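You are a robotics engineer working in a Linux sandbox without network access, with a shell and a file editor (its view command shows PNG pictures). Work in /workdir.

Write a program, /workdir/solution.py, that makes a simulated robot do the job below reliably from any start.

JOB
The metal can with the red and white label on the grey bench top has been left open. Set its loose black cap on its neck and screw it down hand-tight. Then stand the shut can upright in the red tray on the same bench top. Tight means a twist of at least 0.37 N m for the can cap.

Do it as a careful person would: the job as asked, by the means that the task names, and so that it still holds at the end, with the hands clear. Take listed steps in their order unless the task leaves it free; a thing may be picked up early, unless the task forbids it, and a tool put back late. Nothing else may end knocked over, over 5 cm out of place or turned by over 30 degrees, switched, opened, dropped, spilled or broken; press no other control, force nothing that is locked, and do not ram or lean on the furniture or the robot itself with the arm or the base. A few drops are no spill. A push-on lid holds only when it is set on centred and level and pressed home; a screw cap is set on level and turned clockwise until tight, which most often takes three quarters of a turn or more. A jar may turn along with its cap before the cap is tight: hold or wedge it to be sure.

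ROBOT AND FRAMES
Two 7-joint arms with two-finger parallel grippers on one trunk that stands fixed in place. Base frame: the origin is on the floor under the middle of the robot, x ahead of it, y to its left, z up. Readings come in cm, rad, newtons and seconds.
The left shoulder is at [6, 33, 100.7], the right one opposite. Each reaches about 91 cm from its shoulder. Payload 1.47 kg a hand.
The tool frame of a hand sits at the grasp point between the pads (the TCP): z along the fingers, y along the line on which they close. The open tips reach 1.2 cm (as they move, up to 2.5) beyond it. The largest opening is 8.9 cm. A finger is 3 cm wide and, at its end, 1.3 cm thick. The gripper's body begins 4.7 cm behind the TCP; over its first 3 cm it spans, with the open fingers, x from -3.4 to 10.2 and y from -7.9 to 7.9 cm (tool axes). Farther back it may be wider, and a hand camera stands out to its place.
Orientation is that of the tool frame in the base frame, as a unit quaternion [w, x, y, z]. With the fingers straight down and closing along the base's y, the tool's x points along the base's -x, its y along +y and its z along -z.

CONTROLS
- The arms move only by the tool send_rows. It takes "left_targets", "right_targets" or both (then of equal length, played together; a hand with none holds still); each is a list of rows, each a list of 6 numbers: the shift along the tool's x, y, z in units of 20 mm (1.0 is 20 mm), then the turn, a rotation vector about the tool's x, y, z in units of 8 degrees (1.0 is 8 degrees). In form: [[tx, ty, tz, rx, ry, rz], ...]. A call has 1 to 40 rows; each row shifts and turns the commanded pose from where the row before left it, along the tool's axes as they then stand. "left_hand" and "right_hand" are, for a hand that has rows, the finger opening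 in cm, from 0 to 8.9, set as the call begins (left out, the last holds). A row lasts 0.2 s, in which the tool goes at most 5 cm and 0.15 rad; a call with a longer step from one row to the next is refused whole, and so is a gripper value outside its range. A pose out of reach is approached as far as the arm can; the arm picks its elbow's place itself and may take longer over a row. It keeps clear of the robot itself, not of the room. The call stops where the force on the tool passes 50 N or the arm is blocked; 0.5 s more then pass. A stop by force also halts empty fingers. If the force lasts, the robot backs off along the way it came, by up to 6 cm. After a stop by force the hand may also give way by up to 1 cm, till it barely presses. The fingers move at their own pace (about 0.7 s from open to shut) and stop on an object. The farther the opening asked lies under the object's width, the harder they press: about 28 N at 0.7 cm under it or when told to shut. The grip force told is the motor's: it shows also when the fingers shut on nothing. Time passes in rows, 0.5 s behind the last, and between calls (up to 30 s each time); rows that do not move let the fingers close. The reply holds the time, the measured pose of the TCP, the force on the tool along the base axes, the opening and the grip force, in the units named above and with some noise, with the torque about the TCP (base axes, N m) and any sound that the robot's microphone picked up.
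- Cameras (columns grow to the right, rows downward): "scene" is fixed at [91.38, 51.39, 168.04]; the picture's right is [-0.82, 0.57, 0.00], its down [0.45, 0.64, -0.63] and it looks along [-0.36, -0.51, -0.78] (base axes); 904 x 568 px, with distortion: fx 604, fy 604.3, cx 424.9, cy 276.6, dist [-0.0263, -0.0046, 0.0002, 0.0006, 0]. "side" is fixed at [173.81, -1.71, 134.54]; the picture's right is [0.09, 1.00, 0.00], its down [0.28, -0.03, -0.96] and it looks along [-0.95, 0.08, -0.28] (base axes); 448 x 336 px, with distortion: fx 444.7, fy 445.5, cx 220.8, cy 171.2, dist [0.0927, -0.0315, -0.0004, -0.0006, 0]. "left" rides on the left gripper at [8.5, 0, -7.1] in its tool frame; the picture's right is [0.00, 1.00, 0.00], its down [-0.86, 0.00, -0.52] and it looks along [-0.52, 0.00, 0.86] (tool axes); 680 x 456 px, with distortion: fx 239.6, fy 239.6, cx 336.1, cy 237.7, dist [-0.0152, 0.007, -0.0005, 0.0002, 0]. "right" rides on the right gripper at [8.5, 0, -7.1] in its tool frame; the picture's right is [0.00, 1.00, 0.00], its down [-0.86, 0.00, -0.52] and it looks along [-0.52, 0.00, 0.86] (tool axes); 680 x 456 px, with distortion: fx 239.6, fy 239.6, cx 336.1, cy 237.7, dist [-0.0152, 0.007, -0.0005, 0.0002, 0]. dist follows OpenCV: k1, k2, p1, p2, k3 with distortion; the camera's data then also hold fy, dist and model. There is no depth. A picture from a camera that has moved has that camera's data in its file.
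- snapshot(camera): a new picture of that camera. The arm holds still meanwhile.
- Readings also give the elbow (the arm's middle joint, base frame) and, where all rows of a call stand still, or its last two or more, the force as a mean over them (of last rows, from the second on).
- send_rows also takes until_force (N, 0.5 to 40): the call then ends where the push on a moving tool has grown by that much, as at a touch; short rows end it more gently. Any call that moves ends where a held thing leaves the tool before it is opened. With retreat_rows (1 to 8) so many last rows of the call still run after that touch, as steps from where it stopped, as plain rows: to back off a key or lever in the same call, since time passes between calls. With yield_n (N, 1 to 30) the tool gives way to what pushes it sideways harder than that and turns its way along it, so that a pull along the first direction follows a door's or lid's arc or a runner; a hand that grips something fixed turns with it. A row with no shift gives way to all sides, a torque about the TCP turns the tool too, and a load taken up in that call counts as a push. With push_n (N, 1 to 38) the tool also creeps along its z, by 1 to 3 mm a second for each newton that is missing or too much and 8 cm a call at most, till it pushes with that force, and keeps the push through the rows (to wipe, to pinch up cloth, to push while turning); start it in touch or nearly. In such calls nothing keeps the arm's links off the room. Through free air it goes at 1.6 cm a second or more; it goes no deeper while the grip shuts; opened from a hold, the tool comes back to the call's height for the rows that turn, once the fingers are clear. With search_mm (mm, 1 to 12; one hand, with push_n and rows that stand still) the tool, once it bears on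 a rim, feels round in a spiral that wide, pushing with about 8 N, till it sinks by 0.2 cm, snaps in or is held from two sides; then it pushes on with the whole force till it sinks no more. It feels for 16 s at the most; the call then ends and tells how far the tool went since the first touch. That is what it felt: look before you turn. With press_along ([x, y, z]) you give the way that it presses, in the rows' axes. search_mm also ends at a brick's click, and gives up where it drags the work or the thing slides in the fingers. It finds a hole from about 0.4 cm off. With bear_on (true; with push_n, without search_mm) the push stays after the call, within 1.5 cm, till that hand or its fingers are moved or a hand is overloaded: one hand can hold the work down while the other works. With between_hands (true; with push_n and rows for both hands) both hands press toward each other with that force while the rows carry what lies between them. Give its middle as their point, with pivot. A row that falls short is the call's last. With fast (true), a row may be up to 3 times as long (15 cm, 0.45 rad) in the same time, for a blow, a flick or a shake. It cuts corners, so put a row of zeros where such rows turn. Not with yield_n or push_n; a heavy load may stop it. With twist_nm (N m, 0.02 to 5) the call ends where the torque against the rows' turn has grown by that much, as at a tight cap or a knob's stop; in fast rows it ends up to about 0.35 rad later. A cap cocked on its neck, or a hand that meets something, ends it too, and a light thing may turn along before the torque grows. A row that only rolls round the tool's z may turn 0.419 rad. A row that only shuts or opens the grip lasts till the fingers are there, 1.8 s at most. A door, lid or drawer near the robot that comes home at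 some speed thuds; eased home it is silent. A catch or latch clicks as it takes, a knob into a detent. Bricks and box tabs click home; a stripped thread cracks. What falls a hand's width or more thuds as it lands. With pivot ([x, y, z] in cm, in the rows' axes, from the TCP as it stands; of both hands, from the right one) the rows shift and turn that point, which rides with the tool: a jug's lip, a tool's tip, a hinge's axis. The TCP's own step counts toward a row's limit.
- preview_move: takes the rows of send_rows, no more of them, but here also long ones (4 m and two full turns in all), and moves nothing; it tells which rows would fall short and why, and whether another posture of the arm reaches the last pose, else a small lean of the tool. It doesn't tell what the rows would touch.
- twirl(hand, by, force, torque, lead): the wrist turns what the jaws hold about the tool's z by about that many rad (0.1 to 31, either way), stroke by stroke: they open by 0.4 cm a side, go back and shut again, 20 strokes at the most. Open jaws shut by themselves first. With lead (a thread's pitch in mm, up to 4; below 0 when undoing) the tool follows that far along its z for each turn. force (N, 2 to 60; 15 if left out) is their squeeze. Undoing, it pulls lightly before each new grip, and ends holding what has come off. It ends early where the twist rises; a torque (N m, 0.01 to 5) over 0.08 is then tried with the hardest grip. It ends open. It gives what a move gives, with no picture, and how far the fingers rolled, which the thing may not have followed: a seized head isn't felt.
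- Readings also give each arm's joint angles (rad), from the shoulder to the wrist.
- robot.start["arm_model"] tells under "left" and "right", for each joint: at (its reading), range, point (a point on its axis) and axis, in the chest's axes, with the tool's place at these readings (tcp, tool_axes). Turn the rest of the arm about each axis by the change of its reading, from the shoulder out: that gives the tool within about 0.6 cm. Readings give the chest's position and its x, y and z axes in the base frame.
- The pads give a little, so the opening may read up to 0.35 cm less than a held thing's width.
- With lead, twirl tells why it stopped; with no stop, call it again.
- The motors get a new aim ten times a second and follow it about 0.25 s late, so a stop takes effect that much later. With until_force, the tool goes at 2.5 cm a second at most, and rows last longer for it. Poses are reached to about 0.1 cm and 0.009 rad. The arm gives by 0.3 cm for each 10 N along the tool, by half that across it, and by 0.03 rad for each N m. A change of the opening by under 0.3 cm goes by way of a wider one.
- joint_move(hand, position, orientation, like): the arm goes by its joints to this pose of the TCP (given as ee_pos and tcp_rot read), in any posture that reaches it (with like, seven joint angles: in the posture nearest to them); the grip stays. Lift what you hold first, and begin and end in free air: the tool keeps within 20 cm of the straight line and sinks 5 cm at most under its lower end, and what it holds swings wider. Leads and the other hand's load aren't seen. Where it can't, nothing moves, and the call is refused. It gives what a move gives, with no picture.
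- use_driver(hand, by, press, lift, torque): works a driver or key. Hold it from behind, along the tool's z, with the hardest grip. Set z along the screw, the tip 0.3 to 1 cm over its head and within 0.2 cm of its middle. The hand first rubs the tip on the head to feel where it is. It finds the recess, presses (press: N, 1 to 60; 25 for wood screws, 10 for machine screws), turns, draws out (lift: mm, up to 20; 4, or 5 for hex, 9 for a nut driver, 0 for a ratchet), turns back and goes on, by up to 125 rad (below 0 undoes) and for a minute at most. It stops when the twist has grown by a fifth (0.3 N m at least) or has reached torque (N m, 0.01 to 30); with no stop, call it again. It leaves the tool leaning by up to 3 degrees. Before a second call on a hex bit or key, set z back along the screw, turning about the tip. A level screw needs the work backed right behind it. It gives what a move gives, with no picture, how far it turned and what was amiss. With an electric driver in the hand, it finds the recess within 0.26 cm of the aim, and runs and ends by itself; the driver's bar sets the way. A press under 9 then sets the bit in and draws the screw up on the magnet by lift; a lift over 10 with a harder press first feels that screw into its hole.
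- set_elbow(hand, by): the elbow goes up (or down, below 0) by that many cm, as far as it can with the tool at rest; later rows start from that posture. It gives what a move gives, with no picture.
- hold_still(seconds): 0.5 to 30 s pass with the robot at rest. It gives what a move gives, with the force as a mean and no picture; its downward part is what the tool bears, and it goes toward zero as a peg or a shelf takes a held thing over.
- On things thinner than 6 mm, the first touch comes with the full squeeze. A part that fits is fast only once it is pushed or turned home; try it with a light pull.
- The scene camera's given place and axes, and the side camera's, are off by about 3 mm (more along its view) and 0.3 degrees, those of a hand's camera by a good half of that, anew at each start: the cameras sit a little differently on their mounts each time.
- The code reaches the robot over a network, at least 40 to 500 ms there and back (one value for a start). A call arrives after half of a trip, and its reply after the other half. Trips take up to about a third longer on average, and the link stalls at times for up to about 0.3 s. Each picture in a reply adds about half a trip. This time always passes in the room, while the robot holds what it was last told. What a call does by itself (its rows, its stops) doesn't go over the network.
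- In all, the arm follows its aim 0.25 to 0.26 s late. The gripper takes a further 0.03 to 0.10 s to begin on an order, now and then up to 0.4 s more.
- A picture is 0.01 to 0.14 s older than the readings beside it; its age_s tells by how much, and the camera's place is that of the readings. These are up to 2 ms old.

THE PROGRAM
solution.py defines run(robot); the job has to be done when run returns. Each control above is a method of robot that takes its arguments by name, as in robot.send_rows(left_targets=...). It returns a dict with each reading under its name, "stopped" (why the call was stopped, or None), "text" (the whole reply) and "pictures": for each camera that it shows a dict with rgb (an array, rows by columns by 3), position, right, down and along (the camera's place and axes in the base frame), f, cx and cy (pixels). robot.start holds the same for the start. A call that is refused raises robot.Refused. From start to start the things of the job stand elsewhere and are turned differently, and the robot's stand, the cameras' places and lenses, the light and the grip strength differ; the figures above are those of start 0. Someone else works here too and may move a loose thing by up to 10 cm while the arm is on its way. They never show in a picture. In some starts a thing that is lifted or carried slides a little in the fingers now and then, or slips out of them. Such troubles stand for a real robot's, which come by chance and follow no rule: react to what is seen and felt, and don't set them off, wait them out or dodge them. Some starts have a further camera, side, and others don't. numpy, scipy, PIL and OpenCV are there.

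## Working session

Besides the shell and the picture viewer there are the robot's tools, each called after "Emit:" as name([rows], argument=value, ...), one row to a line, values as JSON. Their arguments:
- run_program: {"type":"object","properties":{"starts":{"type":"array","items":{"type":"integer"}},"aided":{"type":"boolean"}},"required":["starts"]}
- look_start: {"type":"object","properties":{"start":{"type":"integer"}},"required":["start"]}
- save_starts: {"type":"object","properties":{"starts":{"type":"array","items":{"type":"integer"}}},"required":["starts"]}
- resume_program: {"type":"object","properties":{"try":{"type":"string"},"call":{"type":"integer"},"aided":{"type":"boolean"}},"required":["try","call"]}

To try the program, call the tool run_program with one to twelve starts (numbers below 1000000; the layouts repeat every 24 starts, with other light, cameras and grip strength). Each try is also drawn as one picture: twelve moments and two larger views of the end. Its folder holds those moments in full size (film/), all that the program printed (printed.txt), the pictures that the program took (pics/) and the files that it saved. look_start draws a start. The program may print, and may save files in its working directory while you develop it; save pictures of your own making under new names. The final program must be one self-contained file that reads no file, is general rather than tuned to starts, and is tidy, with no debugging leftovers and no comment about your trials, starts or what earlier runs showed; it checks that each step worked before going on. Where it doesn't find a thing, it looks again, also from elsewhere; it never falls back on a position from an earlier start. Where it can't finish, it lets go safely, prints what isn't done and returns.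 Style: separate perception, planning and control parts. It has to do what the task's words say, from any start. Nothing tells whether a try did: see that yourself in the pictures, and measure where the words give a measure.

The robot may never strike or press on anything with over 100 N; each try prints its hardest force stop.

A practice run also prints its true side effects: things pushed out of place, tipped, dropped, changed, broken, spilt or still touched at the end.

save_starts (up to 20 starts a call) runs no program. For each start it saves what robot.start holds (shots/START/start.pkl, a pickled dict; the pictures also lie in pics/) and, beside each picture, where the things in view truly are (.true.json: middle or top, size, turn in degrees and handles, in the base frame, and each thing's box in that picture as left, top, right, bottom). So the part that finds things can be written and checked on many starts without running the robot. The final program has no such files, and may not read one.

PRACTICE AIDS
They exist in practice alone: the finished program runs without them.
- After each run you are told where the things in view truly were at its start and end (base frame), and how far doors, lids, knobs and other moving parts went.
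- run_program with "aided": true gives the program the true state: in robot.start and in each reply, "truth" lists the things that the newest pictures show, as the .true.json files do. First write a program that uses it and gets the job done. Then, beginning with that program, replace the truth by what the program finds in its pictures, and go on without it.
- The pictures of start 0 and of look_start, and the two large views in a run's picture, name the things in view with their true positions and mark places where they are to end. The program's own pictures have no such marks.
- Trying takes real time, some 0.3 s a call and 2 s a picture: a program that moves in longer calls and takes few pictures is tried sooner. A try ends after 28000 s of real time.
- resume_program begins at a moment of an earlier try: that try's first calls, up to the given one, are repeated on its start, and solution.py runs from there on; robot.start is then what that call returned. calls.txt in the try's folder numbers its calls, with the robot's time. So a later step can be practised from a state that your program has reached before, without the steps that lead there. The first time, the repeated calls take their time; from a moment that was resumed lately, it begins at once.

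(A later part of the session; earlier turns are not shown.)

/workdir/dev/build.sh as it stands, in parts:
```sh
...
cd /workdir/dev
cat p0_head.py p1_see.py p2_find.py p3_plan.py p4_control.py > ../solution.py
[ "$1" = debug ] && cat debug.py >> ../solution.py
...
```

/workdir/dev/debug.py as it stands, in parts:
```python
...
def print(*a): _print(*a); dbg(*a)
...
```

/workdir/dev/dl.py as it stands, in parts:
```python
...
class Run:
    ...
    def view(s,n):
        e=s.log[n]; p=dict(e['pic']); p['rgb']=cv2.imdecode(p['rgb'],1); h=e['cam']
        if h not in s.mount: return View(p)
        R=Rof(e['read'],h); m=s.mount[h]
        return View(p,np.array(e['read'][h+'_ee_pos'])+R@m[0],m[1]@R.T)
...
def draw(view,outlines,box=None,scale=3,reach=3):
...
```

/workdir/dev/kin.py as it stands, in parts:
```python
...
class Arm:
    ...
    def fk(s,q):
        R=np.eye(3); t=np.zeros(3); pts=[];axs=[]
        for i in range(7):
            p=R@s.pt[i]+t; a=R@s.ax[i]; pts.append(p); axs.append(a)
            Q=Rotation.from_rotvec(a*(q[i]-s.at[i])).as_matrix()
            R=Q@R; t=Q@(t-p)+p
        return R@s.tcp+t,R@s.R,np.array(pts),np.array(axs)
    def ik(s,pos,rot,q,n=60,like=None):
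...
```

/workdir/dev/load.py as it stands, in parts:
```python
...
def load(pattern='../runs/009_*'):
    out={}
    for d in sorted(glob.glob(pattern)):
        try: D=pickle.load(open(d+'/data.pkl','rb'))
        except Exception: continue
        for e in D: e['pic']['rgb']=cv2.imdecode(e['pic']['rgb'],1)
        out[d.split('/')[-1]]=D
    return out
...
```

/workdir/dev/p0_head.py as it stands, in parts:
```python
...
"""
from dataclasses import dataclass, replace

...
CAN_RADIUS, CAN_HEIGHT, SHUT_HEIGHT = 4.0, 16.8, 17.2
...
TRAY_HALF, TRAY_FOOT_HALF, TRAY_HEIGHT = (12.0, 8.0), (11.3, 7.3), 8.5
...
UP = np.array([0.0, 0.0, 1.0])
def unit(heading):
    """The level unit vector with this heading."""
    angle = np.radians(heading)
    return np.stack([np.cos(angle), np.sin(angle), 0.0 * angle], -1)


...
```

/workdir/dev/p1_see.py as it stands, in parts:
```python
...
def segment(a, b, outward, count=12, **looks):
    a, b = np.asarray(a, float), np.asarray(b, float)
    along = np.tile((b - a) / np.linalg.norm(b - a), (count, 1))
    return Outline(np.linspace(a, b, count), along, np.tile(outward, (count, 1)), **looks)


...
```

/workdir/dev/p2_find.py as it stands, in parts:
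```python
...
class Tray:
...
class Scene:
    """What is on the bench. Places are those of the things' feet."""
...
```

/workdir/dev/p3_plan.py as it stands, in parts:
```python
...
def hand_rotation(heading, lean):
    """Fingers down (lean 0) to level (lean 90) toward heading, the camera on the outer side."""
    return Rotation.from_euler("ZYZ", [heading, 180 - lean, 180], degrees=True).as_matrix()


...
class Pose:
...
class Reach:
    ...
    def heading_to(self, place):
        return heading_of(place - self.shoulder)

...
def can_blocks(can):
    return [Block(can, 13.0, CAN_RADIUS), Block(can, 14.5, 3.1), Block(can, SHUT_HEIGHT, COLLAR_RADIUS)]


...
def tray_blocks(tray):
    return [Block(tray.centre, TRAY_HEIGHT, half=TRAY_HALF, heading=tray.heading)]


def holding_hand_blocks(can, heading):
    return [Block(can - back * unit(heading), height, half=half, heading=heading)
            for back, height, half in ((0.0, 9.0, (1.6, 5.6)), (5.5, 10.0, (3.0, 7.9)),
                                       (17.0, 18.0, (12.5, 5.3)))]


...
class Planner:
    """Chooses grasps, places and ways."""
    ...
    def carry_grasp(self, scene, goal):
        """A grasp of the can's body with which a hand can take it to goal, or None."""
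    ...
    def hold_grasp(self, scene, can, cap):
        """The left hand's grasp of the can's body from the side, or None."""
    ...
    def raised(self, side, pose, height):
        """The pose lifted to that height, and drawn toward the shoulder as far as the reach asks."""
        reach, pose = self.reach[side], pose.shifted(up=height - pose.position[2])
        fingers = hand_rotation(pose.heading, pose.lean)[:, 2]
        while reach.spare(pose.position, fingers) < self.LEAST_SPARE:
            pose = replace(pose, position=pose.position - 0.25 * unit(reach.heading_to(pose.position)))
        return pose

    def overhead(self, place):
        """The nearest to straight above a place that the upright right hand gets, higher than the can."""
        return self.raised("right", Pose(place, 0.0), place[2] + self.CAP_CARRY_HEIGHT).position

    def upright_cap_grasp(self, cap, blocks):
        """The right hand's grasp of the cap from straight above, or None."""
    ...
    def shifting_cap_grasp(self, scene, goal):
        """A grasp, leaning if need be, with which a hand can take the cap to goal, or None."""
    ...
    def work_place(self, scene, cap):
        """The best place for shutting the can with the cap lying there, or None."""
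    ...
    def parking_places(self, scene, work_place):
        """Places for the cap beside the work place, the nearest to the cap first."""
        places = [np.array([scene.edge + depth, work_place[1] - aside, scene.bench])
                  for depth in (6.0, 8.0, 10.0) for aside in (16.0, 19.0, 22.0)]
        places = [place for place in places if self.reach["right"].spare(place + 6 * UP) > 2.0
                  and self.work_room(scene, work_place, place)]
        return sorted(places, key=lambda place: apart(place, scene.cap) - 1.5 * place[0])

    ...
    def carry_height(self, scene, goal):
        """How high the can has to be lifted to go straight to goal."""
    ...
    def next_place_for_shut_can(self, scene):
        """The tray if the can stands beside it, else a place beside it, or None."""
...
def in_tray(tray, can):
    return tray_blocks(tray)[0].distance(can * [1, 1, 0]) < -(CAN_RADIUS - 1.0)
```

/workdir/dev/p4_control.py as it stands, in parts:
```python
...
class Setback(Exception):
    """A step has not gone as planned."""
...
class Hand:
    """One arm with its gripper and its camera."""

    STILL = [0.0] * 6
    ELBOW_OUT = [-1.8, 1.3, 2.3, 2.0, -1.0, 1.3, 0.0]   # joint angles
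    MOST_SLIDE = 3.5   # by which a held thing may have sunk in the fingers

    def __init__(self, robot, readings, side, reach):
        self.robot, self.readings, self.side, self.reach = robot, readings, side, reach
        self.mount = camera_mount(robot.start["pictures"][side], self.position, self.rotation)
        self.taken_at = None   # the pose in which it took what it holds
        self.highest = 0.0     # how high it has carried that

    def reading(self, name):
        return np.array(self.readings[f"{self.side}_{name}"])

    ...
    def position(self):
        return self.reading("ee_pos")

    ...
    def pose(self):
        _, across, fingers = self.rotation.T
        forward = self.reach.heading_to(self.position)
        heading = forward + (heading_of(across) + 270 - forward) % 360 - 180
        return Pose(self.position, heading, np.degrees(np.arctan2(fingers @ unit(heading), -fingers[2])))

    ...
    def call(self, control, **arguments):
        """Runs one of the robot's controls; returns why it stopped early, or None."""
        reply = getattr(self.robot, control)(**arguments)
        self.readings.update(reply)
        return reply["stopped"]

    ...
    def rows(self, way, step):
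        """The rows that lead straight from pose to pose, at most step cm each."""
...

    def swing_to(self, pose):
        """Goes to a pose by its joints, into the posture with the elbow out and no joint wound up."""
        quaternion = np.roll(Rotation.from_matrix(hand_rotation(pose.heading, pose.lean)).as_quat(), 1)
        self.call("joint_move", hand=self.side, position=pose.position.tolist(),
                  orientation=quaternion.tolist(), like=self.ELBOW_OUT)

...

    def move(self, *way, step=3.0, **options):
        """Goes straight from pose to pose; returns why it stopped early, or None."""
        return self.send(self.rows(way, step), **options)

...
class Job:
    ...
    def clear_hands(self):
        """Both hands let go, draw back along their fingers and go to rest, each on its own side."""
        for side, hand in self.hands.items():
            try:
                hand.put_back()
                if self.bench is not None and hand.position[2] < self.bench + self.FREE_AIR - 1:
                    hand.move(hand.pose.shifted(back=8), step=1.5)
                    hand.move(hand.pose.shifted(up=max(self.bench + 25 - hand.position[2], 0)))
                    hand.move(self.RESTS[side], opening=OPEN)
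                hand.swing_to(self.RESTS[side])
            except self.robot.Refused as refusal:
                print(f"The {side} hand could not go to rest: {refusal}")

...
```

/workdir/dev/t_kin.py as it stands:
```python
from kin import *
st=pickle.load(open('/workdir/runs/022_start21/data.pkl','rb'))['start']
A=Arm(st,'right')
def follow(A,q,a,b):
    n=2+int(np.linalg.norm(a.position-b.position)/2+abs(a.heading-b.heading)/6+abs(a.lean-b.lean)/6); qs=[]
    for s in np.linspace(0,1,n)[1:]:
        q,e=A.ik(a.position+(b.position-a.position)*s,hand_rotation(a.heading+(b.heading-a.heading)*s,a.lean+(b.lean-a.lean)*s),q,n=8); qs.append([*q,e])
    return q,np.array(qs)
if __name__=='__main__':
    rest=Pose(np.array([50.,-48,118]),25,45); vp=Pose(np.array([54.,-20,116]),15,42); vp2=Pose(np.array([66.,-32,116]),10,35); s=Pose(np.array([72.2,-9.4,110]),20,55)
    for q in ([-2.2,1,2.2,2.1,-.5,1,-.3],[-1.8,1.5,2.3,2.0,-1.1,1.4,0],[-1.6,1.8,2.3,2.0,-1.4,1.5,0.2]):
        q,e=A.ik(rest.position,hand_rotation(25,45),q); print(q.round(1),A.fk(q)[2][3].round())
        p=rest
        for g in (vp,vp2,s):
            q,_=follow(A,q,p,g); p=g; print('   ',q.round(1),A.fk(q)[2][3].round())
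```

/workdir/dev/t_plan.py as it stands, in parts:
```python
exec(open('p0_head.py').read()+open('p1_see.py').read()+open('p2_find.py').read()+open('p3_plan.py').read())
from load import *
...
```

```bash
cd /workdir/dev; cat > t_kin2.py <<'EOF'
from t_kin import *
import sys
Q0=eval(sys.argv[1])
REST={'right':Pose(np.array([50.,-48,118]),25,45),'left':Pose(np.array([50.,48,118]),-25,45)}
VP={'right':Pose(np.array([54.,-20,116]),15,42),'left':Pose(np.array([54.,24,116]),-10,42)}
def check(tag,side,way):
    A=arms[side]; p=REST[side]; q,e=A.ik(p.position,hand_rotation(p.heading,p.lean),Q0); all=[]; ez=[]
    for g in [VP[side],*way]:
        q,qs=follow(A,q,p,g); p=g; all.append(qs); ez.append(A.fk(q)[2][3])
    a=np.vstack(all[2:]); lim=np.minimum(a[:,:7]-A.rng[:,0],A.rng[:,1]-a[:,:7]); ez=np.array(ez)
    print(f'{tag:10} {side[0]} q6min {a[:,5].min():.2f} q2min {a[:,1].min():.2f} lim {lim.min():.2f}(j{lim.min(0).argmin()+1}) err {a[:,7].max():.3f} elbow z {ez[1:,2].min():.0f}..{ez[1:,2].max():.0f} xmax {ez[:,0].max():.0f}')
def can_way(g,can,*on):
    first=g.pose(can,14,.3*g.lean-13)
    return [P.raised(g.side,first,110),first,g.pose(can,10),g.pose(can),*on]
def carry(tag,sc,goal):
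    g=P.carry_grasp(sc,goal); l=P.carry_height(sc,goal)
    check(tag,g.side,can_way(g,sc.can,g.pose(sc.can,up=l),g.pose(goal,up=l),g.pose(goal),g.pose(goal,8)))
for i,s,edge,tc,ty,can,cap in pickle.load(open('layouts.pkl','rb')):
    arms={h:Arm(s,h) for h in REST}; P=Planner(s)
    sc=Scene(80,max(edge,55),Tray(tc,ty),can,cap); w=P.work_place(sc,cap)
    if w is None:
        w=P.work_place(sc,None); pk=P.parking_places(sc,w)[0]; g=P.shifting_cap_grasp(sc,pk); ab=g.pose(cap,22.3)
        check(f'{i} park',g.side,[P.raised(g.side,ab,110),ab,g.pose(cap),g.pose(pk)]); sc.cap=cap=pk; w=P.work_place(sc,cap)
    carry(f'{i} towork',sc,w); sc.can=w
    hold=P.hold_grasp(sc,w,cap); check(f'{i} hold','left',can_way(hold,w))
    g=P.upright_cap_grasp(cap,tray_blocks(sc.tray)+can_blocks(w)+holding_hand_blocks(w,hold.heading)); above=Pose(P.overhead(cap),g.heading)
    lo=Pose(P.overhead(w-8.5*unit(75)),75)
    check(f'{i} cap','right',[P.raised('right',lo,110),lo,above,g.pose(cap),above,g.pose(w,up=CAN_HEIGHT),Pose(w+18*UP,75),Pose(w+18*UP,15)]); sc.cap=None
    for k in range(2):
        b=P.next_place_for_shut_can(sc); carry(f'{i} tray{k}',sc,b)
        if in_tray(sc.tray,b): break
        sc.can=b
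EOF
time python3 t_kin2.py "[-1.6,1.6,2.5,2.0,-1.2,1.6,0.1]" > /tmp/k1.txt; cat /tmp/k1.txt | sort -k2,2 -k1,1n | awk '{print}' | cut -c1-100
```

```text
0 cap      r q6min 1.56 q2min 1.04 lim 0.69(j2) err 0.001 elbow z 106..117 xmax 34
1 cap      r q6min 1.50 q2min 1.07 lim 0.74(j2) err 0.001 elbow z 108..117 xmax 33
2 cap      r q6min 1.56 q2min 1.05 lim 0.68(j2) err 0.001 elbow z 106..117 xmax 34
3 cap      r q6min 1.49 q2min 1.03 lim 0.75(j2) err 0.001 elbow z 108..117 xmax 34
4 cap      r q6min 1.61 q2min 1.11 lim 0.63(j2) err 0.001 elbow z 105..116 xmax 35
5 cap      r q6min 1.52 q2min 1.03 lim 0.72(j2) err 0.001 elbow z 107..117 xmax 33
6 cap      r q6min 1.48 q2min 1.04 lim 0.77(j2) err 0.000 elbow z 108..117 xmax 33
7 cap      r q6min 1.55 q2min 1.05 lim 0.69(j2) err 0.001 elbow z 106..117 xmax 34
8 cap      r q6min 1.55 q2min 1.04 lim 0.69(j2) err 0.001 elbow z 106..117 xmax 34
9 cap      r q6min 1.54 q2min 1.04 lim 0.70(j2) err 0.001 elbow z 106..117 xmax 34
10 cap     r q6min 1.49 q2min 1.07 lim 0.74(j2) err 0.001 elbow z 108..117 xmax 32
11 cap     r q6min 1.55 q2min 1.05 lim 0.69(j2) err 0.001 elbow z 106..117 xmax 34
12 cap     r q6min 1.63 q2min 1.10 lim 0.61(j2) err 0.001 elbow z 104..116 xmax 35
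13 cap     r q6min 1.56 q2min 1.04 lim 0.68(j2) err 0.001 elbow z 106..117 xmax 35
14 cap     r q6min 1.49 q2min 1.03 lim 0.75(j2) err 0.001 elbow z 108..117 xmax 34
15 cap     r q6min 1.52 q2min 1.04 lim 0.73(j2) err 0.001 elbow z 107..117 xmax 35
16 cap     r q6min 1.61 q2min 1.11 lim 0.64(j2) err 0.001 elbow z 105..116 xmax 35
17 cap     r q6min 1.47 q2min 1.04 lim 0.77(j2) err 0.001 elbow z 108..117 xmax 33
18 cap     r q6min 1.54 q2min 1.04 lim 0.70(j2) err 0.001 elbow z 106..117 xmax 34
19 cap     r q6min 1.51 q2min 1.05 lim 0.74(j2) err 0.000 elbow z 107..117 xmax 34
20 cap     r q6min 1.53 q2min 1.04 lim 0.71(j2) err 0.001 elbow z 107..117 xmax 33
21 cap     r q6min 1.55 q2min 1.04 lim 0.69(j2) err 0.001 elbow z 106..117 xmax 34
22 cap     r q6min 1.63 q2min 1.07 lim 0.62(j2) err 0.001 elbow z 104..116 xmax 33
23 cap     r q6min 1.54 q2min 1.05 lim 0.70(j2) err 0.001 elbow z 106..117 xmax 34
0 hold     l q6min 0.97 q2min 1.09 lim 0.00(j5) err 0.050 elbow z 111..114 xmax 34
1 hold     l q6min 1.08 q2min 0.99 lim 0.01(j5) err 0.001 elbow z 108..118 xmax 35
2 hold     l q6min 0.94 q2min 1.10 lim 0.00(j5) err 0.029 elbow z 108..115 xmax 35
3 hold     l q6min 1.00 q2min 0.83 lim 0.00(j5) err 0.110 elbow z 108..118 xmax 30
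4 hold     l q6min 0.85 q2min 0.94 lim 0.18(j5) err 0.000 elbow z 101..118 xmax 33
5 hold     l q6min 1.00 q2min 0.94 lim 0.00(j5) err 0.077 elbow z 110..115 xmax 31
6 hold     l q6min 0.99 q2min 1.02 lim 0.00(j5) err 0.063 elbow z 111..113 xmax 33
7 hold     l q6min 0.94 q2min 1.10 lim 0.00(j5) err 0.029 elbow z 108..115 xmax 35
8 hold     l q6min 0.97 q2min 1.09 lim 0.00(j5) err 0.050 elbow z 111..114 xmax 34
9 hold     l q6min 0.97 q2min 1.09 lim 0.00(j5) err 0.050 elbow z 111..114 xmax 34
10 hold    l q6min 1.37 q2min 0.59 lim 0.48(j5) err 0.000 elbow z 111..125 xmax 32
11 hold    l q6min 0.94 q2min 1.10 lim 0.00(j5) err 0.029 elbow z 108..115 xmax 35
12 hold    l q6min 0.75 q2min 0.99 lim 0.16(j5) err 0.000 elbow z 100..117 xmax 33
13 hold    l q6min 0.97 q2min 1.09 lim 0.00(j5) err 0.050 elbow z 111..114 xmax 34
14 hold    l q6min 1.01 q2min 0.86 lim 0.00(j5) err 0.094 elbow z 109..117 xmax 30
15 hold    l q6min 0.98 q2min 0.98 lim 0.00(j5) err 0.073 elbow z 110..114 xmax 32
16 hold    l q6min 0.85 q2min 0.94 lim 0.18(j5) err 0.000 elbow z 101..118 xmax 33
17 hold    l q6min 1.01 q2min 1.01 lim 0.00(j5) err 0.056 elbow z 112..114 xmax 32
18 hold    l q6min 0.97 q2min 1.09 lim 0.00(j5) err 0.050 elbow z 111..114 xmax 34
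19 hold    l q6min 1.22 q2min 0.77 lim 0.19(j5) err 0.001 elbow z 111..123 xmax 34
20 hold    l q6min 0.99 q2min 1.02 lim 0.00(j5) err 0.062 elbow z 111..113 xmax 33
21 hold    l q6min 0.97 q2min 1.09 lim 0.00(j5) err 0.050 elbow z 111..114 xmax 34
22 hold    l q6min 0.73 q2min 1.03 lim 0.09(j5) err 0.000 elbow z 100..116 xmax 35
23 hold    l q6min 1.37 q2min 0.65 lim 0.47(j5) err 0.000 elbow z 110..124 xmax 33
10 park    r q6min 0.87 q2min 1.38 lim 0.50(j2) err 0.001 elbow z 101..110 xmax 24
22 park    r q6min 1.29 q2min 1.06 lim 0.63(j2) err 0.001 elbow z 105..116 xmax 33
0 towork   r q6min 0.79 q2min 1.23 lim 0.57(j2) err 0.001 elbow z 103..112 xmax 34
1 towork   r q6min 0.96 q2min 1.40 lim 0.43(j4) err 0.001 elbow z 104..110 xmax 25
2 towork   r q6min 0.77 q2min 1.21 lim 0.59(j2) err 0.001 elbow z 103..113 xmax 34
3 towork   r q6min 0.71 q2min 1.19 lim 0.56(j2) err 0.001 elbow z 102..113 xmax 36
4 towork   r q6min 0.54 q2min 1.25 lim 0.48(j2) err 0.001 elbow z 100..111 xmax 36
5 towork   l q6min 0.83 q2min 1.23 lim 0.60(j2) err 0.001 elbow z 104..113 xmax 33
6 towork   r q6min 0.77 q2min 1.23 lim 0.55(j2) err 0.001 elbow z 102..112 xmax 34
7 towork   r q6min 0.83 q2min 1.24 lim 0.60(j2) err 0.001 elbow z 104..112 xmax 32
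8 towork   r q6min 0.75 q2min 1.22 lim 0.57(j2) err 0.001 elbow z 102..113 xmax 35
9 towork   r q6min 0.79 q2min 1.25 lim 0.54(j2) err 0.001 elbow z 102..112 xmax 33
10 towork  r q6min 0.86 q2min 1.26 lim 0.59(j2) err 0.001 elbow z 103..112 xmax 30
11 towork  r q6min 0.89 q2min 1.28 lim 0.60(j2) err 0.001 elbow z 104..112 xmax 29
12 towork  r q6min 0.53 q2min 1.23 lim 0.53(j2) err 0.001 elbow z 101..112 xmax 36
13 towork  r q6min 0.73 q2min 1.21 lim 0.64(j2) err 0.001 elbow z 105..113 xmax 33
14 towork  l q6min 0.80 q2min 1.25 lim 0.56(j2) err 0.001 elbow z 102..112 xmax 33
15 towork  r q6min 0.77 q2min 1.24 lim 0.55(j2) err 0.001 elbow z 102..112 xmax 34
16 towork  r q6min 0.53 q2min 1.22 lim 0.58(j2) err 0.001 elbow z 103..113 xmax 34
17 towork  r q6min 0.81 q2min 1.24 lim 0.57(j2) err 0.001 elbow z 103..112 xmax 33
18 towork  r q6min 0.80 q2min 1.23 lim 0.58(j2) err 0.001 elbow z 103..112 xmax 33
19 towork  r q6min 0.86 q2min 1.26 lim 0.59(j2) err 0.001 elbow z 103..112 xmax 30
20 towork  l q6min 0.76 q2min 1.23 lim 0.55(j2) err 0.001 elbow z 102..112 xmax 35
21 towork  r q6min 0.73 q2min 1.23 lim 0.54(j2) err 0.001 elbow z 102..112 xmax 35
22 towork  r q6min 0.64 q2min 1.38 lim 0.45(j2) err 0.001 elbow z 99..109 xmax 32
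23 towork  r q6min 0.82 q2min 1.25 lim 0.56(j2) err 0.001 elbow z 103..112 xmax 32
0 tray0    r q6min 0.77 q2min 1.39 lim 0.44(j2) err 0.001 elbow z 99..109 xmax 36
1 tray0    r q6min 0.88 q2min 1.66 lim 0.22(j2) err 0.001 elbow z 93..101 xmax 36
2 tray0    r q6min 0.83 q2min 1.53 lim 0.35(j2) err 0.001 elbow z 97..105 xmax 35
3 tray0    r q6min 0.82 q2min 1.31 lim 0.53(j2) err 0.001 elbow z 102..111 xmax 35
4 tray0    r q6min 0.98 q2min 1.82 lim 0.03(j2) err 0.001 elbow z 88..97 xmax 33
5 tray0    r q6min 0.81 q2min 1.44 lim 0.42(j2) err 0.001 elbow z 99..108 xmax 36
6 tray0    r q6min 0.82 q2min 1.48 lim 0.40(j2) err 0.001 elbow z 98..106 xmax 36
7 tray0    r q6min 0.77 q2min 1.58 lim 0.29(j2) err 0.001 elbow z 95..103 xmax 36
8 tray0    l q6min 0.65 q2min 0.95 lim 0.79(j2) err 0.001 elbow z 108..119 xmax 34
9 tray0    r q6min 0.83 q2min 1.47 lim 0.41(j2) err 0.001 elbow z 99..107 xmax 36
10 tray0   r q6min 0.96 q2min 1.44 lim 0.49(j2) err 0.001 elbow z 101..108 xmax 29
11 tray0   r q6min 0.84 q2min 1.48 lim 0.40(j2) err 0.001 elbow z 98..106 xmax 33
12 tray0   l q6min 0.51 q2min 1.19 lim 0.43(j2) err 0.001 elbow z 99..112 xmax 35
13 tray0   r q6min 0.84 q2min 1.44 lim 0.43(j2) err 0.001 elbow z 99..107 xmax 36
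14 tray0   r q6min 0.83 q2min 1.35 lim 0.50(j2) err 0.001 elbow z 101..110 xmax 36
15 tray0   l q6min 0.48 q2min 1.22 lim 0.60(j2) err 0.001 elbow z 103..113 xmax 33
16 tray0   r q6min 1.00 q2min 1.83 lim 0.00(j2) err 0.001 elbow z 88..97 xmax 35
17 tray0   r q6min 0.84 q2min 1.30 lim 0.56(j2) err 0.001 elbow z 103..111 xmax 33
18 tray0   l q6min 0.61 q2min 0.85 lim 0.85(j5) err 0.001 elbow z 111..121 xmax 33
19 tray0   r q6min 1.01 q2min 1.76 lim 0.08(j2) err 0.001 elbow z 90..99 xmax 34
20 tray0   r q6min 0.77 q2min 1.72 lim 0.14(j2) err 0.001 elbow z 92..100 xmax 35
21 tray0   r q6min 0.88 q2min 1.36 lim 0.53(j2) err 0.001 elbow z 102..110 xmax 32
22 tray0   r q6min 0.89 q2min 1.56 lim 0.32(j2) err 0.001 elbow z 96..104 xmax 33
23 tray0   r q6min 0.83 q2min 1.48 lim 0.37(j2) err 0.000 elbow z 97..106 xmax 35
0 tray1    l q6min 0.70 q2min 1.25 lim 0.51(j2) err 0.001 elbow z 101..112 xmax 33
1 tray1    l q6min 0.90 q2min 1.00 lim 0.64(j4) err 0.000 elbow z 110..119 xmax 26
2 tray1    l q6min 0.70 q2min 1.30 lim 0.46(j2) err 0.001 elbow z 100..111 xmax 29
3 tray1    l q6min 0.85 q2min 0.93 lim 0.73(j4) err 0.000 elbow z 111..120 xmax 31
4 tray1    l q6min 0.82 q2min 0.90 lim 0.77(j5) err 0.001 elbow z 111..121 xmax 31
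5 tray1    l q6min 0.73 q2min 1.32 lim 0.43(j2) err 0.001 elbow z 99..111 xmax 27
6 tray1    l q6min 0.80 q2min 1.33 lim 0.46(j2) err 0.001 elbow z 100..110 xmax 26
7 tray1    l q6min 0.76 q2min 1.33 lim 0.44(j2) err 0.001 elbow z 99..110 xmax 26
8 tray1    l q6min 0.69 q2min 1.25 lim 0.50(j2) err 0.001 elbow z 101..112 xmax 32
9 tray1    l q6min 0.73 q2min 1.29 lim 0.48(j2) err 0.001 elbow z 100..111 xmax 29
10 tray1   r q6min 0.81 q2min 1.45 lim 0.41(j2) err 0.001 elbow z 99..107 xmax 35
11 tray1   l q6min 0.68 q2min 1.26 lim 0.49(j2) err 0.001 elbow z 101..112 xmax 31
12 tray1   l q6min 0.76 q2min 1.34 lim 0.41(j2) err 0.001 elbow z 98..110 xmax 26
13 tray1   l q6min 0.73 q2min 1.10 lim 0.65(j2) err 0.001 elbow z 105..116 xmax 31
14 tray1   l q6min 0.93 q2min 0.76 lim 0.72(j4) err 0.000 elbow z 115..123 xmax 30
15 tray1   l q6min 0.92 q2min 1.00 lim 0.75(j5) err 0.001 elbow z 109..119 xmax 27
16 tray1   l q6min 0.79 q2min 1.01 lim 0.74(j2) err 0.001 elbow z 107..118 xmax 29
17 tray1   r q6min 0.66 q2min 1.44 lim 0.38(j2) err 0.000 elbow z 98..107 xmax 36
18 tray1   l q6min 0.76 q2min 1.28 lim 0.50(j2) err 0.001 elbow z 101..111 xmax 30
19 tray1   l q6min 0.68 q2min 1.21 lim 0.57(j2) err 0.000 elbow z 103..113 xmax 35
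20 tray1   l q6min 0.78 q2min 1.33 lim 0.46(j2) err 0.001 elbow z 100..111 xmax 27
21 tray1   r q6min 0.77 q2min 1.41 lim 0.45(j2) err 0.000 elbow z 100..108 xmax 36
22 tray1   r q6min 0.62 q2min 1.46 lim 0.36(j2) err 0.001 elbow z 97..106 xmax 35
real	4m41.957s
user	3m9.135s
sys	0m1.104s
```

```bash
cd /workdir/dev; cat > mkways.py <<'EOF'
from t_kin import *
W=[]
def check(tag,side,way): W.append((tag,side,[(p.position,p.heading,p.lean) for p in way]))
def can_way(g,can,*on):
    first=g.pose(can,14,.3*g.lean-13)
    return [P.raised(g.side,first,110),first,g.pose(can,10),g.pose(can),*on]
def carry(tag,sc,goal):
    g=P.carry_grasp(sc,goal); l=P.carry_height(sc,goal)
    check(tag,g.side,can_way(g,sc.can,g.pose(sc.can,up=l),g.pose(goal,up=l),g.pose(goal),g.pose(goal,8)))
for i,s,edge,tc,ty,can,cap in pickle.load(open('layouts.pkl','rb')):
    P=Planner(s)
    sc=Scene(80,max(edge,55),Tray(tc,ty),can,cap); w=P.work_place(sc,cap)
    if w is None:
        w=P.work_place(sc,None); pk=P.parking_places(sc,w)[0]; g=P.shifting_cap_grasp(sc,pk); ab=g.pose(cap,22.3)
        check(f'{i} park',g.side,[P.raised(g.side,ab,110),ab,g.pose(cap),g.pose(pk)]); sc.cap=cap=pk; w=P.work_place(sc,cap)
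    carry(f'{i} towork',sc,w); sc.can=w
    hold=P.hold_grasp(sc,w,cap); check(f'{i} hold','left',can_way(hold,w))
    g=P.upright_cap_grasp(cap,tray_blocks(sc.tray)+can_blocks(w)+holding_hand_blocks(w,hold.heading)); above=Pose(P.overhead(cap),g.heading)
    lo=Pose(P.overhead(w-8.5*unit(75)),75)
    check(f'{i} cap','right',[P.raised('right',lo,110),lo,above,g.pose(cap),above,g.pose(w,up=CAN_HEIGHT),Pose(w+18*UP,75),Pose(w+18*UP,15)]); sc.cap=None
    for k in range(2):
        b=P.next_place_for_shut_can(sc); carry(f'{i} tray{k}',sc,b)
        if in_tray(sc.tray,b): break
        sc.can=b
pickle.dump(W,open('ways.pkl','wb'))
EOF
python3 mkways.py
cat > t_kin3.py <<'EOF'
from t_kin import *
import sys
from multiprocessing import Pool
Q0=[-1.6,1.6,2.5,2.0,-1.2,1.6,0.1]
REST={'right':Pose(np.array([50.,-48,118]),25,45),'left':Pose(np.array([50.,48,118]),-25,45)}
arms={h:Arm(st,h) for h in REST}
def elbow(A,q,p,z):
    for k in range(60):
        t,R,pts,axs=A.fk(q); d=z-pts[3][2]
        if abs(d)<.5: break
        J=np.vstack([np.cross(axs,t-pts).T/30,axs.T]); n=np.linalg.svd(J)[2][-1]
        g=(np.cross(axs[:3],pts[3]-pts[:3])[:,2]*n[:3]).sum()
        q,_=A.ik(p.position,hand_rotation(p.heading,p.lean),q+n*np.clip(d/g,-.15,.15),n=5)
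    return q
def check(a):
    (tag,side,way),z=a; way=[Pose(*p) for p in way]
    A=arms[side]; p=REST[side]; q,e=A.ik(p.position,hand_rotation(p.heading,p.lean),Q0); all=[]; ez=[]
    for k,g in enumerate(way):
        q,qs=follow(A,q,p,g); p=g; all.append(qs)
        if k==0: q=elbow(A,q,p,z)
        ez.append(A.fk(q)[2][3])
    a=np.vstack(all[1:]); lim=np.minimum(a[:,:7]-A.rng[:,0],A.rng[:,1]-a[:,:7]); ez=np.array(ez)
    return tag,a[:,5].min(),a[:,1].min(),lim.min(),lim.min(0).argmin()+1,a[:,7].max(),ez[:,2].min(),ez[:,2].max()
W=pickle.load(open('ways.pkl','rb'))
with Pool() as pool:
  for kind,zs in (('hold',(106,102,98,94)),('t',(112,106,102,98)),('cap',(112,102))):
    for z in zs:
        R=pool.map(check,[(w,z) for w in W if w[0].split()[1].startswith(kind)]); a=np.array([r[1:] for r in R])
        print(kind,z,'q6min %.2f q2min %.2f lim %.2f'%tuple(a[:,:3].min(0)),'j',a[a[:,2].argmin(),3],'err %.3f'%a[:,4].max(),'elbow',a[:,5].min().round(),a[:,6].max().round(),flush=True)
EOF
nproc; time OMP_NUM_THREADS=1 python3 t_kin3.py
```

```text
2
hold 106 q6min 0.74 q2min 0.85 lim 0.00 j 5.0 err 0.126 elbow 98.0 118.0
hold 102 q6min 0.74 q2min 0.86 lim 0.00 j 5.0 err 0.143 elbow 98.0 118.0
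hold 98 q6min 0.74 q2min 0.87 lim 0.00 j 5.0 err 0.158 elbow 95.0 117.0
hold 94 q6min 0.74 q2min 0.88 lim 0.00 j 5.0 err 0.174 elbow 91.0 117.0
t 112 q6min 0.06 q2min 0.96 lim 0.41 j 2.0 err 0.001 elbow 99.0 113.0
t 106 q6min 0.55 q2min 1.46 lim 0.16 j 2.0 err 0.001 elbow 93.0 106.0
t 102 q6min 0.70 q2min 1.58 lim 0.00 j 2.0 err 0.005 elbow 88.0 102.0
t 98 q6min 0.76 q2min 1.66 lim 0.00 j 2.0 err 0.018 elbow 88.0 100.0
cap 112 q6min 1.86 q2min 1.31 lim 0.00 j 2.0 err 0.041 elbow 91.0 112.0
cap 102 q6min 2.15 q2min 1.47 lim 0.00 j 2.0 err 0.441 elbow 91.0 111.0
real	1m33.827s
user	1m55.087s
sys	0m0.397s
```

```bash
cd /workdir/dev; grep -h -B1 -A0 "preview" ../runs/022_*/log.txt | grep "l joint" | grep -o "p=.*" | awk '{print}' | sed 's/F=.*w=//' | sort | awk 'NR%1==0' | head -40; sed -n 70,76p ../runs/022_start19/log.txt | cut -c1-200
```

```text
p=[ 50.11   4.97 110.05] 8.88 q=[-0.8 -0.6  1.3  2.7 -0.2 -0.8  0.6]  
p=[ 50.63   5.06 109.83] 8.9 q=[-1.  -0.7  1.3  2.7 -0.3 -0.9  0.9]  
p=[ 51.52   1.1  109.9 ] 8.88 q=[-1.  -0.8  1.4  2.6 -0.2 -0.8  0.9]  
p=[ 51.58  -6.31 109.82] 8.88 q=[-0.9 -1.1  1.4  2.4 -0.3 -0.4  1.4]  
p=[ 52.46   1.04 109.98] 8.89 q=[-1.  -0.8  1.4  2.5 -0.2 -0.8  0.9]  
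p=[ 52.52   1.95 109.92] 8.9 q=[-1.  -0.7  1.4  2.6 -0.2 -0.8  0.9]  
p=[ 52.53   2.05 110.04] 8.9 q=[-1.  -0.7  1.4  2.6 -0.3 -0.8  0.9]  
p=[ 53.22  -1.   110.04] 8.9 q=[-1.1 -0.8  1.5  2.5 -0.2 -0.8  0.9]  
p=[ 53.38  -3.04 109.86] 8.87 q=[-0.7 -0.3  1.3  2.1 -0.7  0.4  1.2]  
p=[ 53.45 -23.94 110.25] 8.86 q=[ 1.3  0.7 -0.2  1.4  1.2 -0.7 -0.9]  
p=[ 53.49  -0.93 109.87] 8.86 q=[-1.1 -0.8  1.5  2.5 -0.2 -0.8  0.9]  
p=[ 54.18 -10.73 109.9 ] 8.86 q=[-1.  -1.1  1.5  2.  -0.4  0.1  1.5]  
p=[ 54.29  -4.09 109.94] 8.87 q=[-0.5 -0.1  1.2  2.1 -0.9  0.3  1.2]  
p=[ 55.52  -4.76 110.08] 8.86 q=[ 0.   0.4  1.   2.2  0.6 -1.  -0.7]  
p=[ 56.17   8.74 110.09] 8.91 q=[-0.2 -0.3  0.7  2.3  0.8  0.1 -0.6]  
p=[ 57.65 -20.9  110.09] 8.89 q=[ 1.   0.4 -0.2  1.6  0.3  0.2 -0.2]  
p=[ 58.55   8.85 110.11] 8.88 q=[-0.8 -0.3  1.2  2.1 -0.7  0.5  1.3]  
p=[ 58.87  19.19 109.97] 8.87 q=[-0.3 -0.3  0.6  2.4  0.8  0.1 -0.7]  
p=[ 58.99  12.08 110.08] 8.88 q=[-0.7 -0.3  1.1  2.2 -0.7  0.4  1.2]  
p=[ 59.03   9.76 109.87] 8.89 q=[-0.6 -0.3  1.   2.2 -0.6  0.2  1. ]  
p=[ 60.39   1.08 109.91] 8.89 q=[ 1.4  0.  -0.9  2.  -1.   0.4  1.2]  
p=[ 61.54  11.11 109.94] 8.87 q=[-0.2 -0.1  0.6  2.2  0.4  0.  -0.3]  
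p=[ 64.49  18.5  109.91] 8.86 q=[-0.4 -0.1  0.7  2.2  0.3  0.  -0.3]  
p=[ 64.66  26.84 110.14] 8.88 q=[-0.4 -0.1  0.5  2.3  0.4  0.  -0.3]  
p=[ 65.83  29.62 109.86] 8.88 q=[ 0.7 -0.1 -0.7  2.2 -0.4  0.   0.3]  
p=[ 65.89   0.87 109.94] 8.88 q=[ 0.1  0.2  0.4  1.9 -0.3  0.1  0.3]  
p=[ 68.33  12.94 110.09] 8.87 q=[ 0.3  0.1  0.   2.  -0.   0.1  0. ]  
p=[ 69.46   8.48 109.95] 8.87 q=[ 0.7  0.2 -0.4  1.9  0.3  0.1 -0.2]  
      find_thing -> [65.04 -9.89 79.9 ] (1.8s)
      find_thing -> [ 72.09 -20.01  79.9 ] (1.5s)
      read_scene -> Scene(bench=np.float64(79.89839161738226), edge=60.0, tray=Tray(centre=array([74.08, 10.78, 79.91]), heading=np.float64(29.433291903699438)), can=array([65.04, -9.89, 79.9 ]), cap=
== take_can
  #39 [79] r send_ 8  p=[ 50.07 -47.74 117.97] F=[0. 0. 0.] Tz=0.01 w=8.84 q=-1.1  
Setback: it found no way there; nothing moved
== clear_hands
```

```bash
cd /workdir/dev; python3 - <<'EOF'
s=open('p4_control.py').read()
a=s.index("    def swing_to(self"); b=s.index("    def move(self")
s=s[:a]+'''    def swing_to(self, pose, like):
        """Goes to a pose by its joints, into the posture nearest to those joint angles."""
        quaternion = np.roll(Rotation.from_matrix(hand_rotation(pose.heading, pose.lean)).as_quat(), 1)
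        self.call("joint_move", hand=self.side, position=pose.position.tolist(),
                  orientation=quaternion.tolist(), like=like)

    def rest(self, pose):
        """Takes up the posture with the elbow out at the side, which keeps the wrist well bent."""
        self.swing_to(pose, self.ELBOW_OUT)
        drop = self.reading("elbow")[2] - self.reach.shoulder[2] - 3.5
        if abs(drop) > 2:
            self.call("set_elbow", hand=self.side, by=-drop)

    def can_follow(self, way):
        preview = self.robot.preview_move(**{f"{self.side}_targets": self.rows(way, step=25)})
        return "every row is in reach" in preview["text"]

    def line_up(self, start, *way):
        """Goes to start, in free air, in a posture from which the arm can follow the whole way."""
        if start.lean < 70:
            self.move(start)
            if self.can_follow(way):
                return
        outward = np.radians(self.reach.heading_to(start.position)) * (1 if self.side == "right" else -1)
        for swivel in (0.0, -0.9, 0.9):   # with the elbow up, as level fingers need it
            with suppress(self.robot.Refused):
                self.swing_to(start, [outward + swivel, 0.5, -swivel, 1.5, 0.0, 0.5, 0.0])
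                if self.can_follow(way):
                    return
        raise Setback(f"the {self.side} arm cannot follow the planned way")

'''+s[b:]
s=s.replace("hand.swing_to(self.RESTS[side])","hand.rest(self.RESTS[side])")
s=s.replace("[-1.8, 1.3, 2.3, 2.0, -1.0, 1.3, 0.0]","[-1.7, 1.5, 2.4, 2.0, -1.2, 1.5, 0.0]")
open('p4_control.py','w').write(s)
s=open('p0_head.py').read()
s=s.replace("from dataclasses","from contextlib import suppress\nfrom dataclasses")
open('p0_head.py','w').write(s)
EOF
grep -B3 "tray_has_moved" ../runs/022_start20/log.txt | grep "snap\|moved"; grep "read_scene" ../runs/022_start20/log.txt | cut -c1-260
```

```text
  #12 snap left
      tray_has_moved -> False (0.0s)
  #33 snap left
      tray_has_moved -> False (0.0s)
  #80 snap right
      tray_has_moved -> True (0.1s)
  #95 snap right
      tray_has_moved -> True (0.1s)
  #110 snap right
      tray_has_moved -> False (0.0s)
  #133 snap left
      tray_has_moved -> False (0.1s)
      read_scene -> Scene(bench=np.float64(79.97345649250937), edge=55.0, tray=Tray(centre=array([67.58, 31.95, 80.04]), heading=np.float64(27.92537986611283)), can=array([80.69,  4.08, 79.97]), cap=array([ 67.09, -24.8 ,  79.97])) (1.7s)
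      read_scene -> Scene(bench=np.float64(79.97345649250937), edge=55.0, tray=Tray(centre=array([67.57, 31.92, 80.04]), heading=np.float64(27.866337081767764)), can=array([65.11, -4.89, 79.97]), cap=array([ 67.06, -24.88,  79.97])) (1.9s)
      read_scene -> Scene(bench=np.float64(79.97345649250937), edge=55.0, tray=Tray(centre=array([67.64, 32.01, 79.97]), heading=np.float64(27.84843809043109)), can=array([65.2 , -4.86, 79.97]), cap=None) (2.1s)
      read_scene -> Scene(bench=np.float64(79.97345649250937), edge=55.0, tray=Tray(centre=array([67.65, 31.97, 79.96]), heading=np.float64(27.914821278900725)), can=array([65.21, -4.86, 79.97]), cap=None) (1.9s)
      read_scene -> Scene(bench=np.float64(79.97345649250937), edge=55.0, tray=Tray(centre=array([67.66, 31.94, 80.03]), heading=np.float64(27.678004706747927)), can=array([65.15, -4.87, 79.97]), cap=None) (1.9s)
      read_scene -> Scene(bench=np.float64(79.97345649250937), edge=55.0, tray=Tray(centre=array([67.67, 31.96, 79.92]), heading=np.float64(27.753396814738736)), can=array([70.55, 16.22, 79.97]), cap=None) (2.0s)
      read_scene -> None (2.0s)
      read_scene -> Scene(bench=np.float64(79.97345649250937), edge=55.0, tray=Tray(centre=array([67.62, 31.94, 80.01]), heading=np.float64(27.802584840836563)), can=array([67.63, 32.4 , 79.97]), cap=None) (3.6s)
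```

```bash
cd /workdir/dev; cat > v7.py <<'EOF'
from dl import *
r=Run('022_start20'); ims=[]
for n in (79,80,110,133):
    v=r.view(n); t=Tray(np.array([67.64,32.,80.]),27.85)
    values=np.array([*t.centre,t.heading])
    sides = [(values[3] + 90 * turn, TRAY_HALF[turn % 2], TRAY_HALF[1 - turn % 2] - 1) for turn in range(4)]
    middles = [values[:3] + TRAY_HEIGHT * UP + out * unit(heading) for heading, out, _ in sides]
    o=[segment(middle - half * unit(heading + 90), middle + half * unit(heading + 90),unit(heading), 25, contrast=-1, image="redness", least_step=0.08) for middle, (heading, _, half) in zip(middles, sides)]
    ims.append(draw(v,o,scale=1))
cv2.imwrite('../pics/z.png',np.vstack([np.hstack(ims[:2]),np.hstack(ims[2:])]))
EOF
python3 v7.py
```

```text
Traceback (most recent call last):
  File "/workdir/dev/v7.py", line 4, in <module>
    v=r.view(n); t=Tray(np.array([67.64,32.,80.]),27.85)
  File "/workdir/dev/dl.py", line 11, in view
    e=s.log[n]; p=dict(e['pic']); p['rgb']=cv2.imdecode(p['rgb'],1); h=e['cam']
      ~~~~~^^^
KeyError: 79
```

View /workdir/pics/z.png

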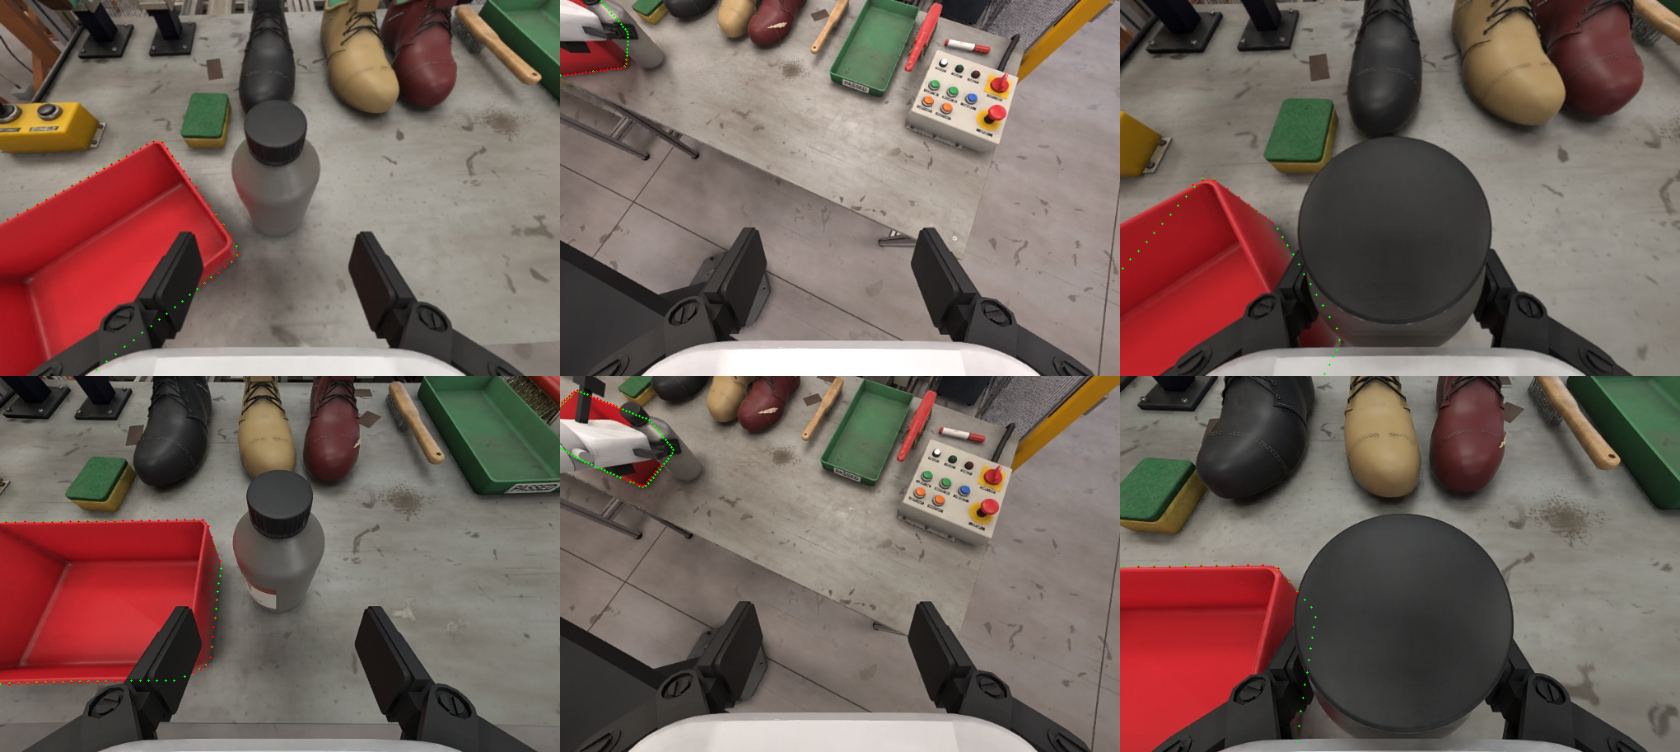

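```bash
cd /workdir/dev; sed -i 's/(79,80,110,133)/(78,80,110,133)/' v7.py; python3 v7.py
```

```text
(no output)
```

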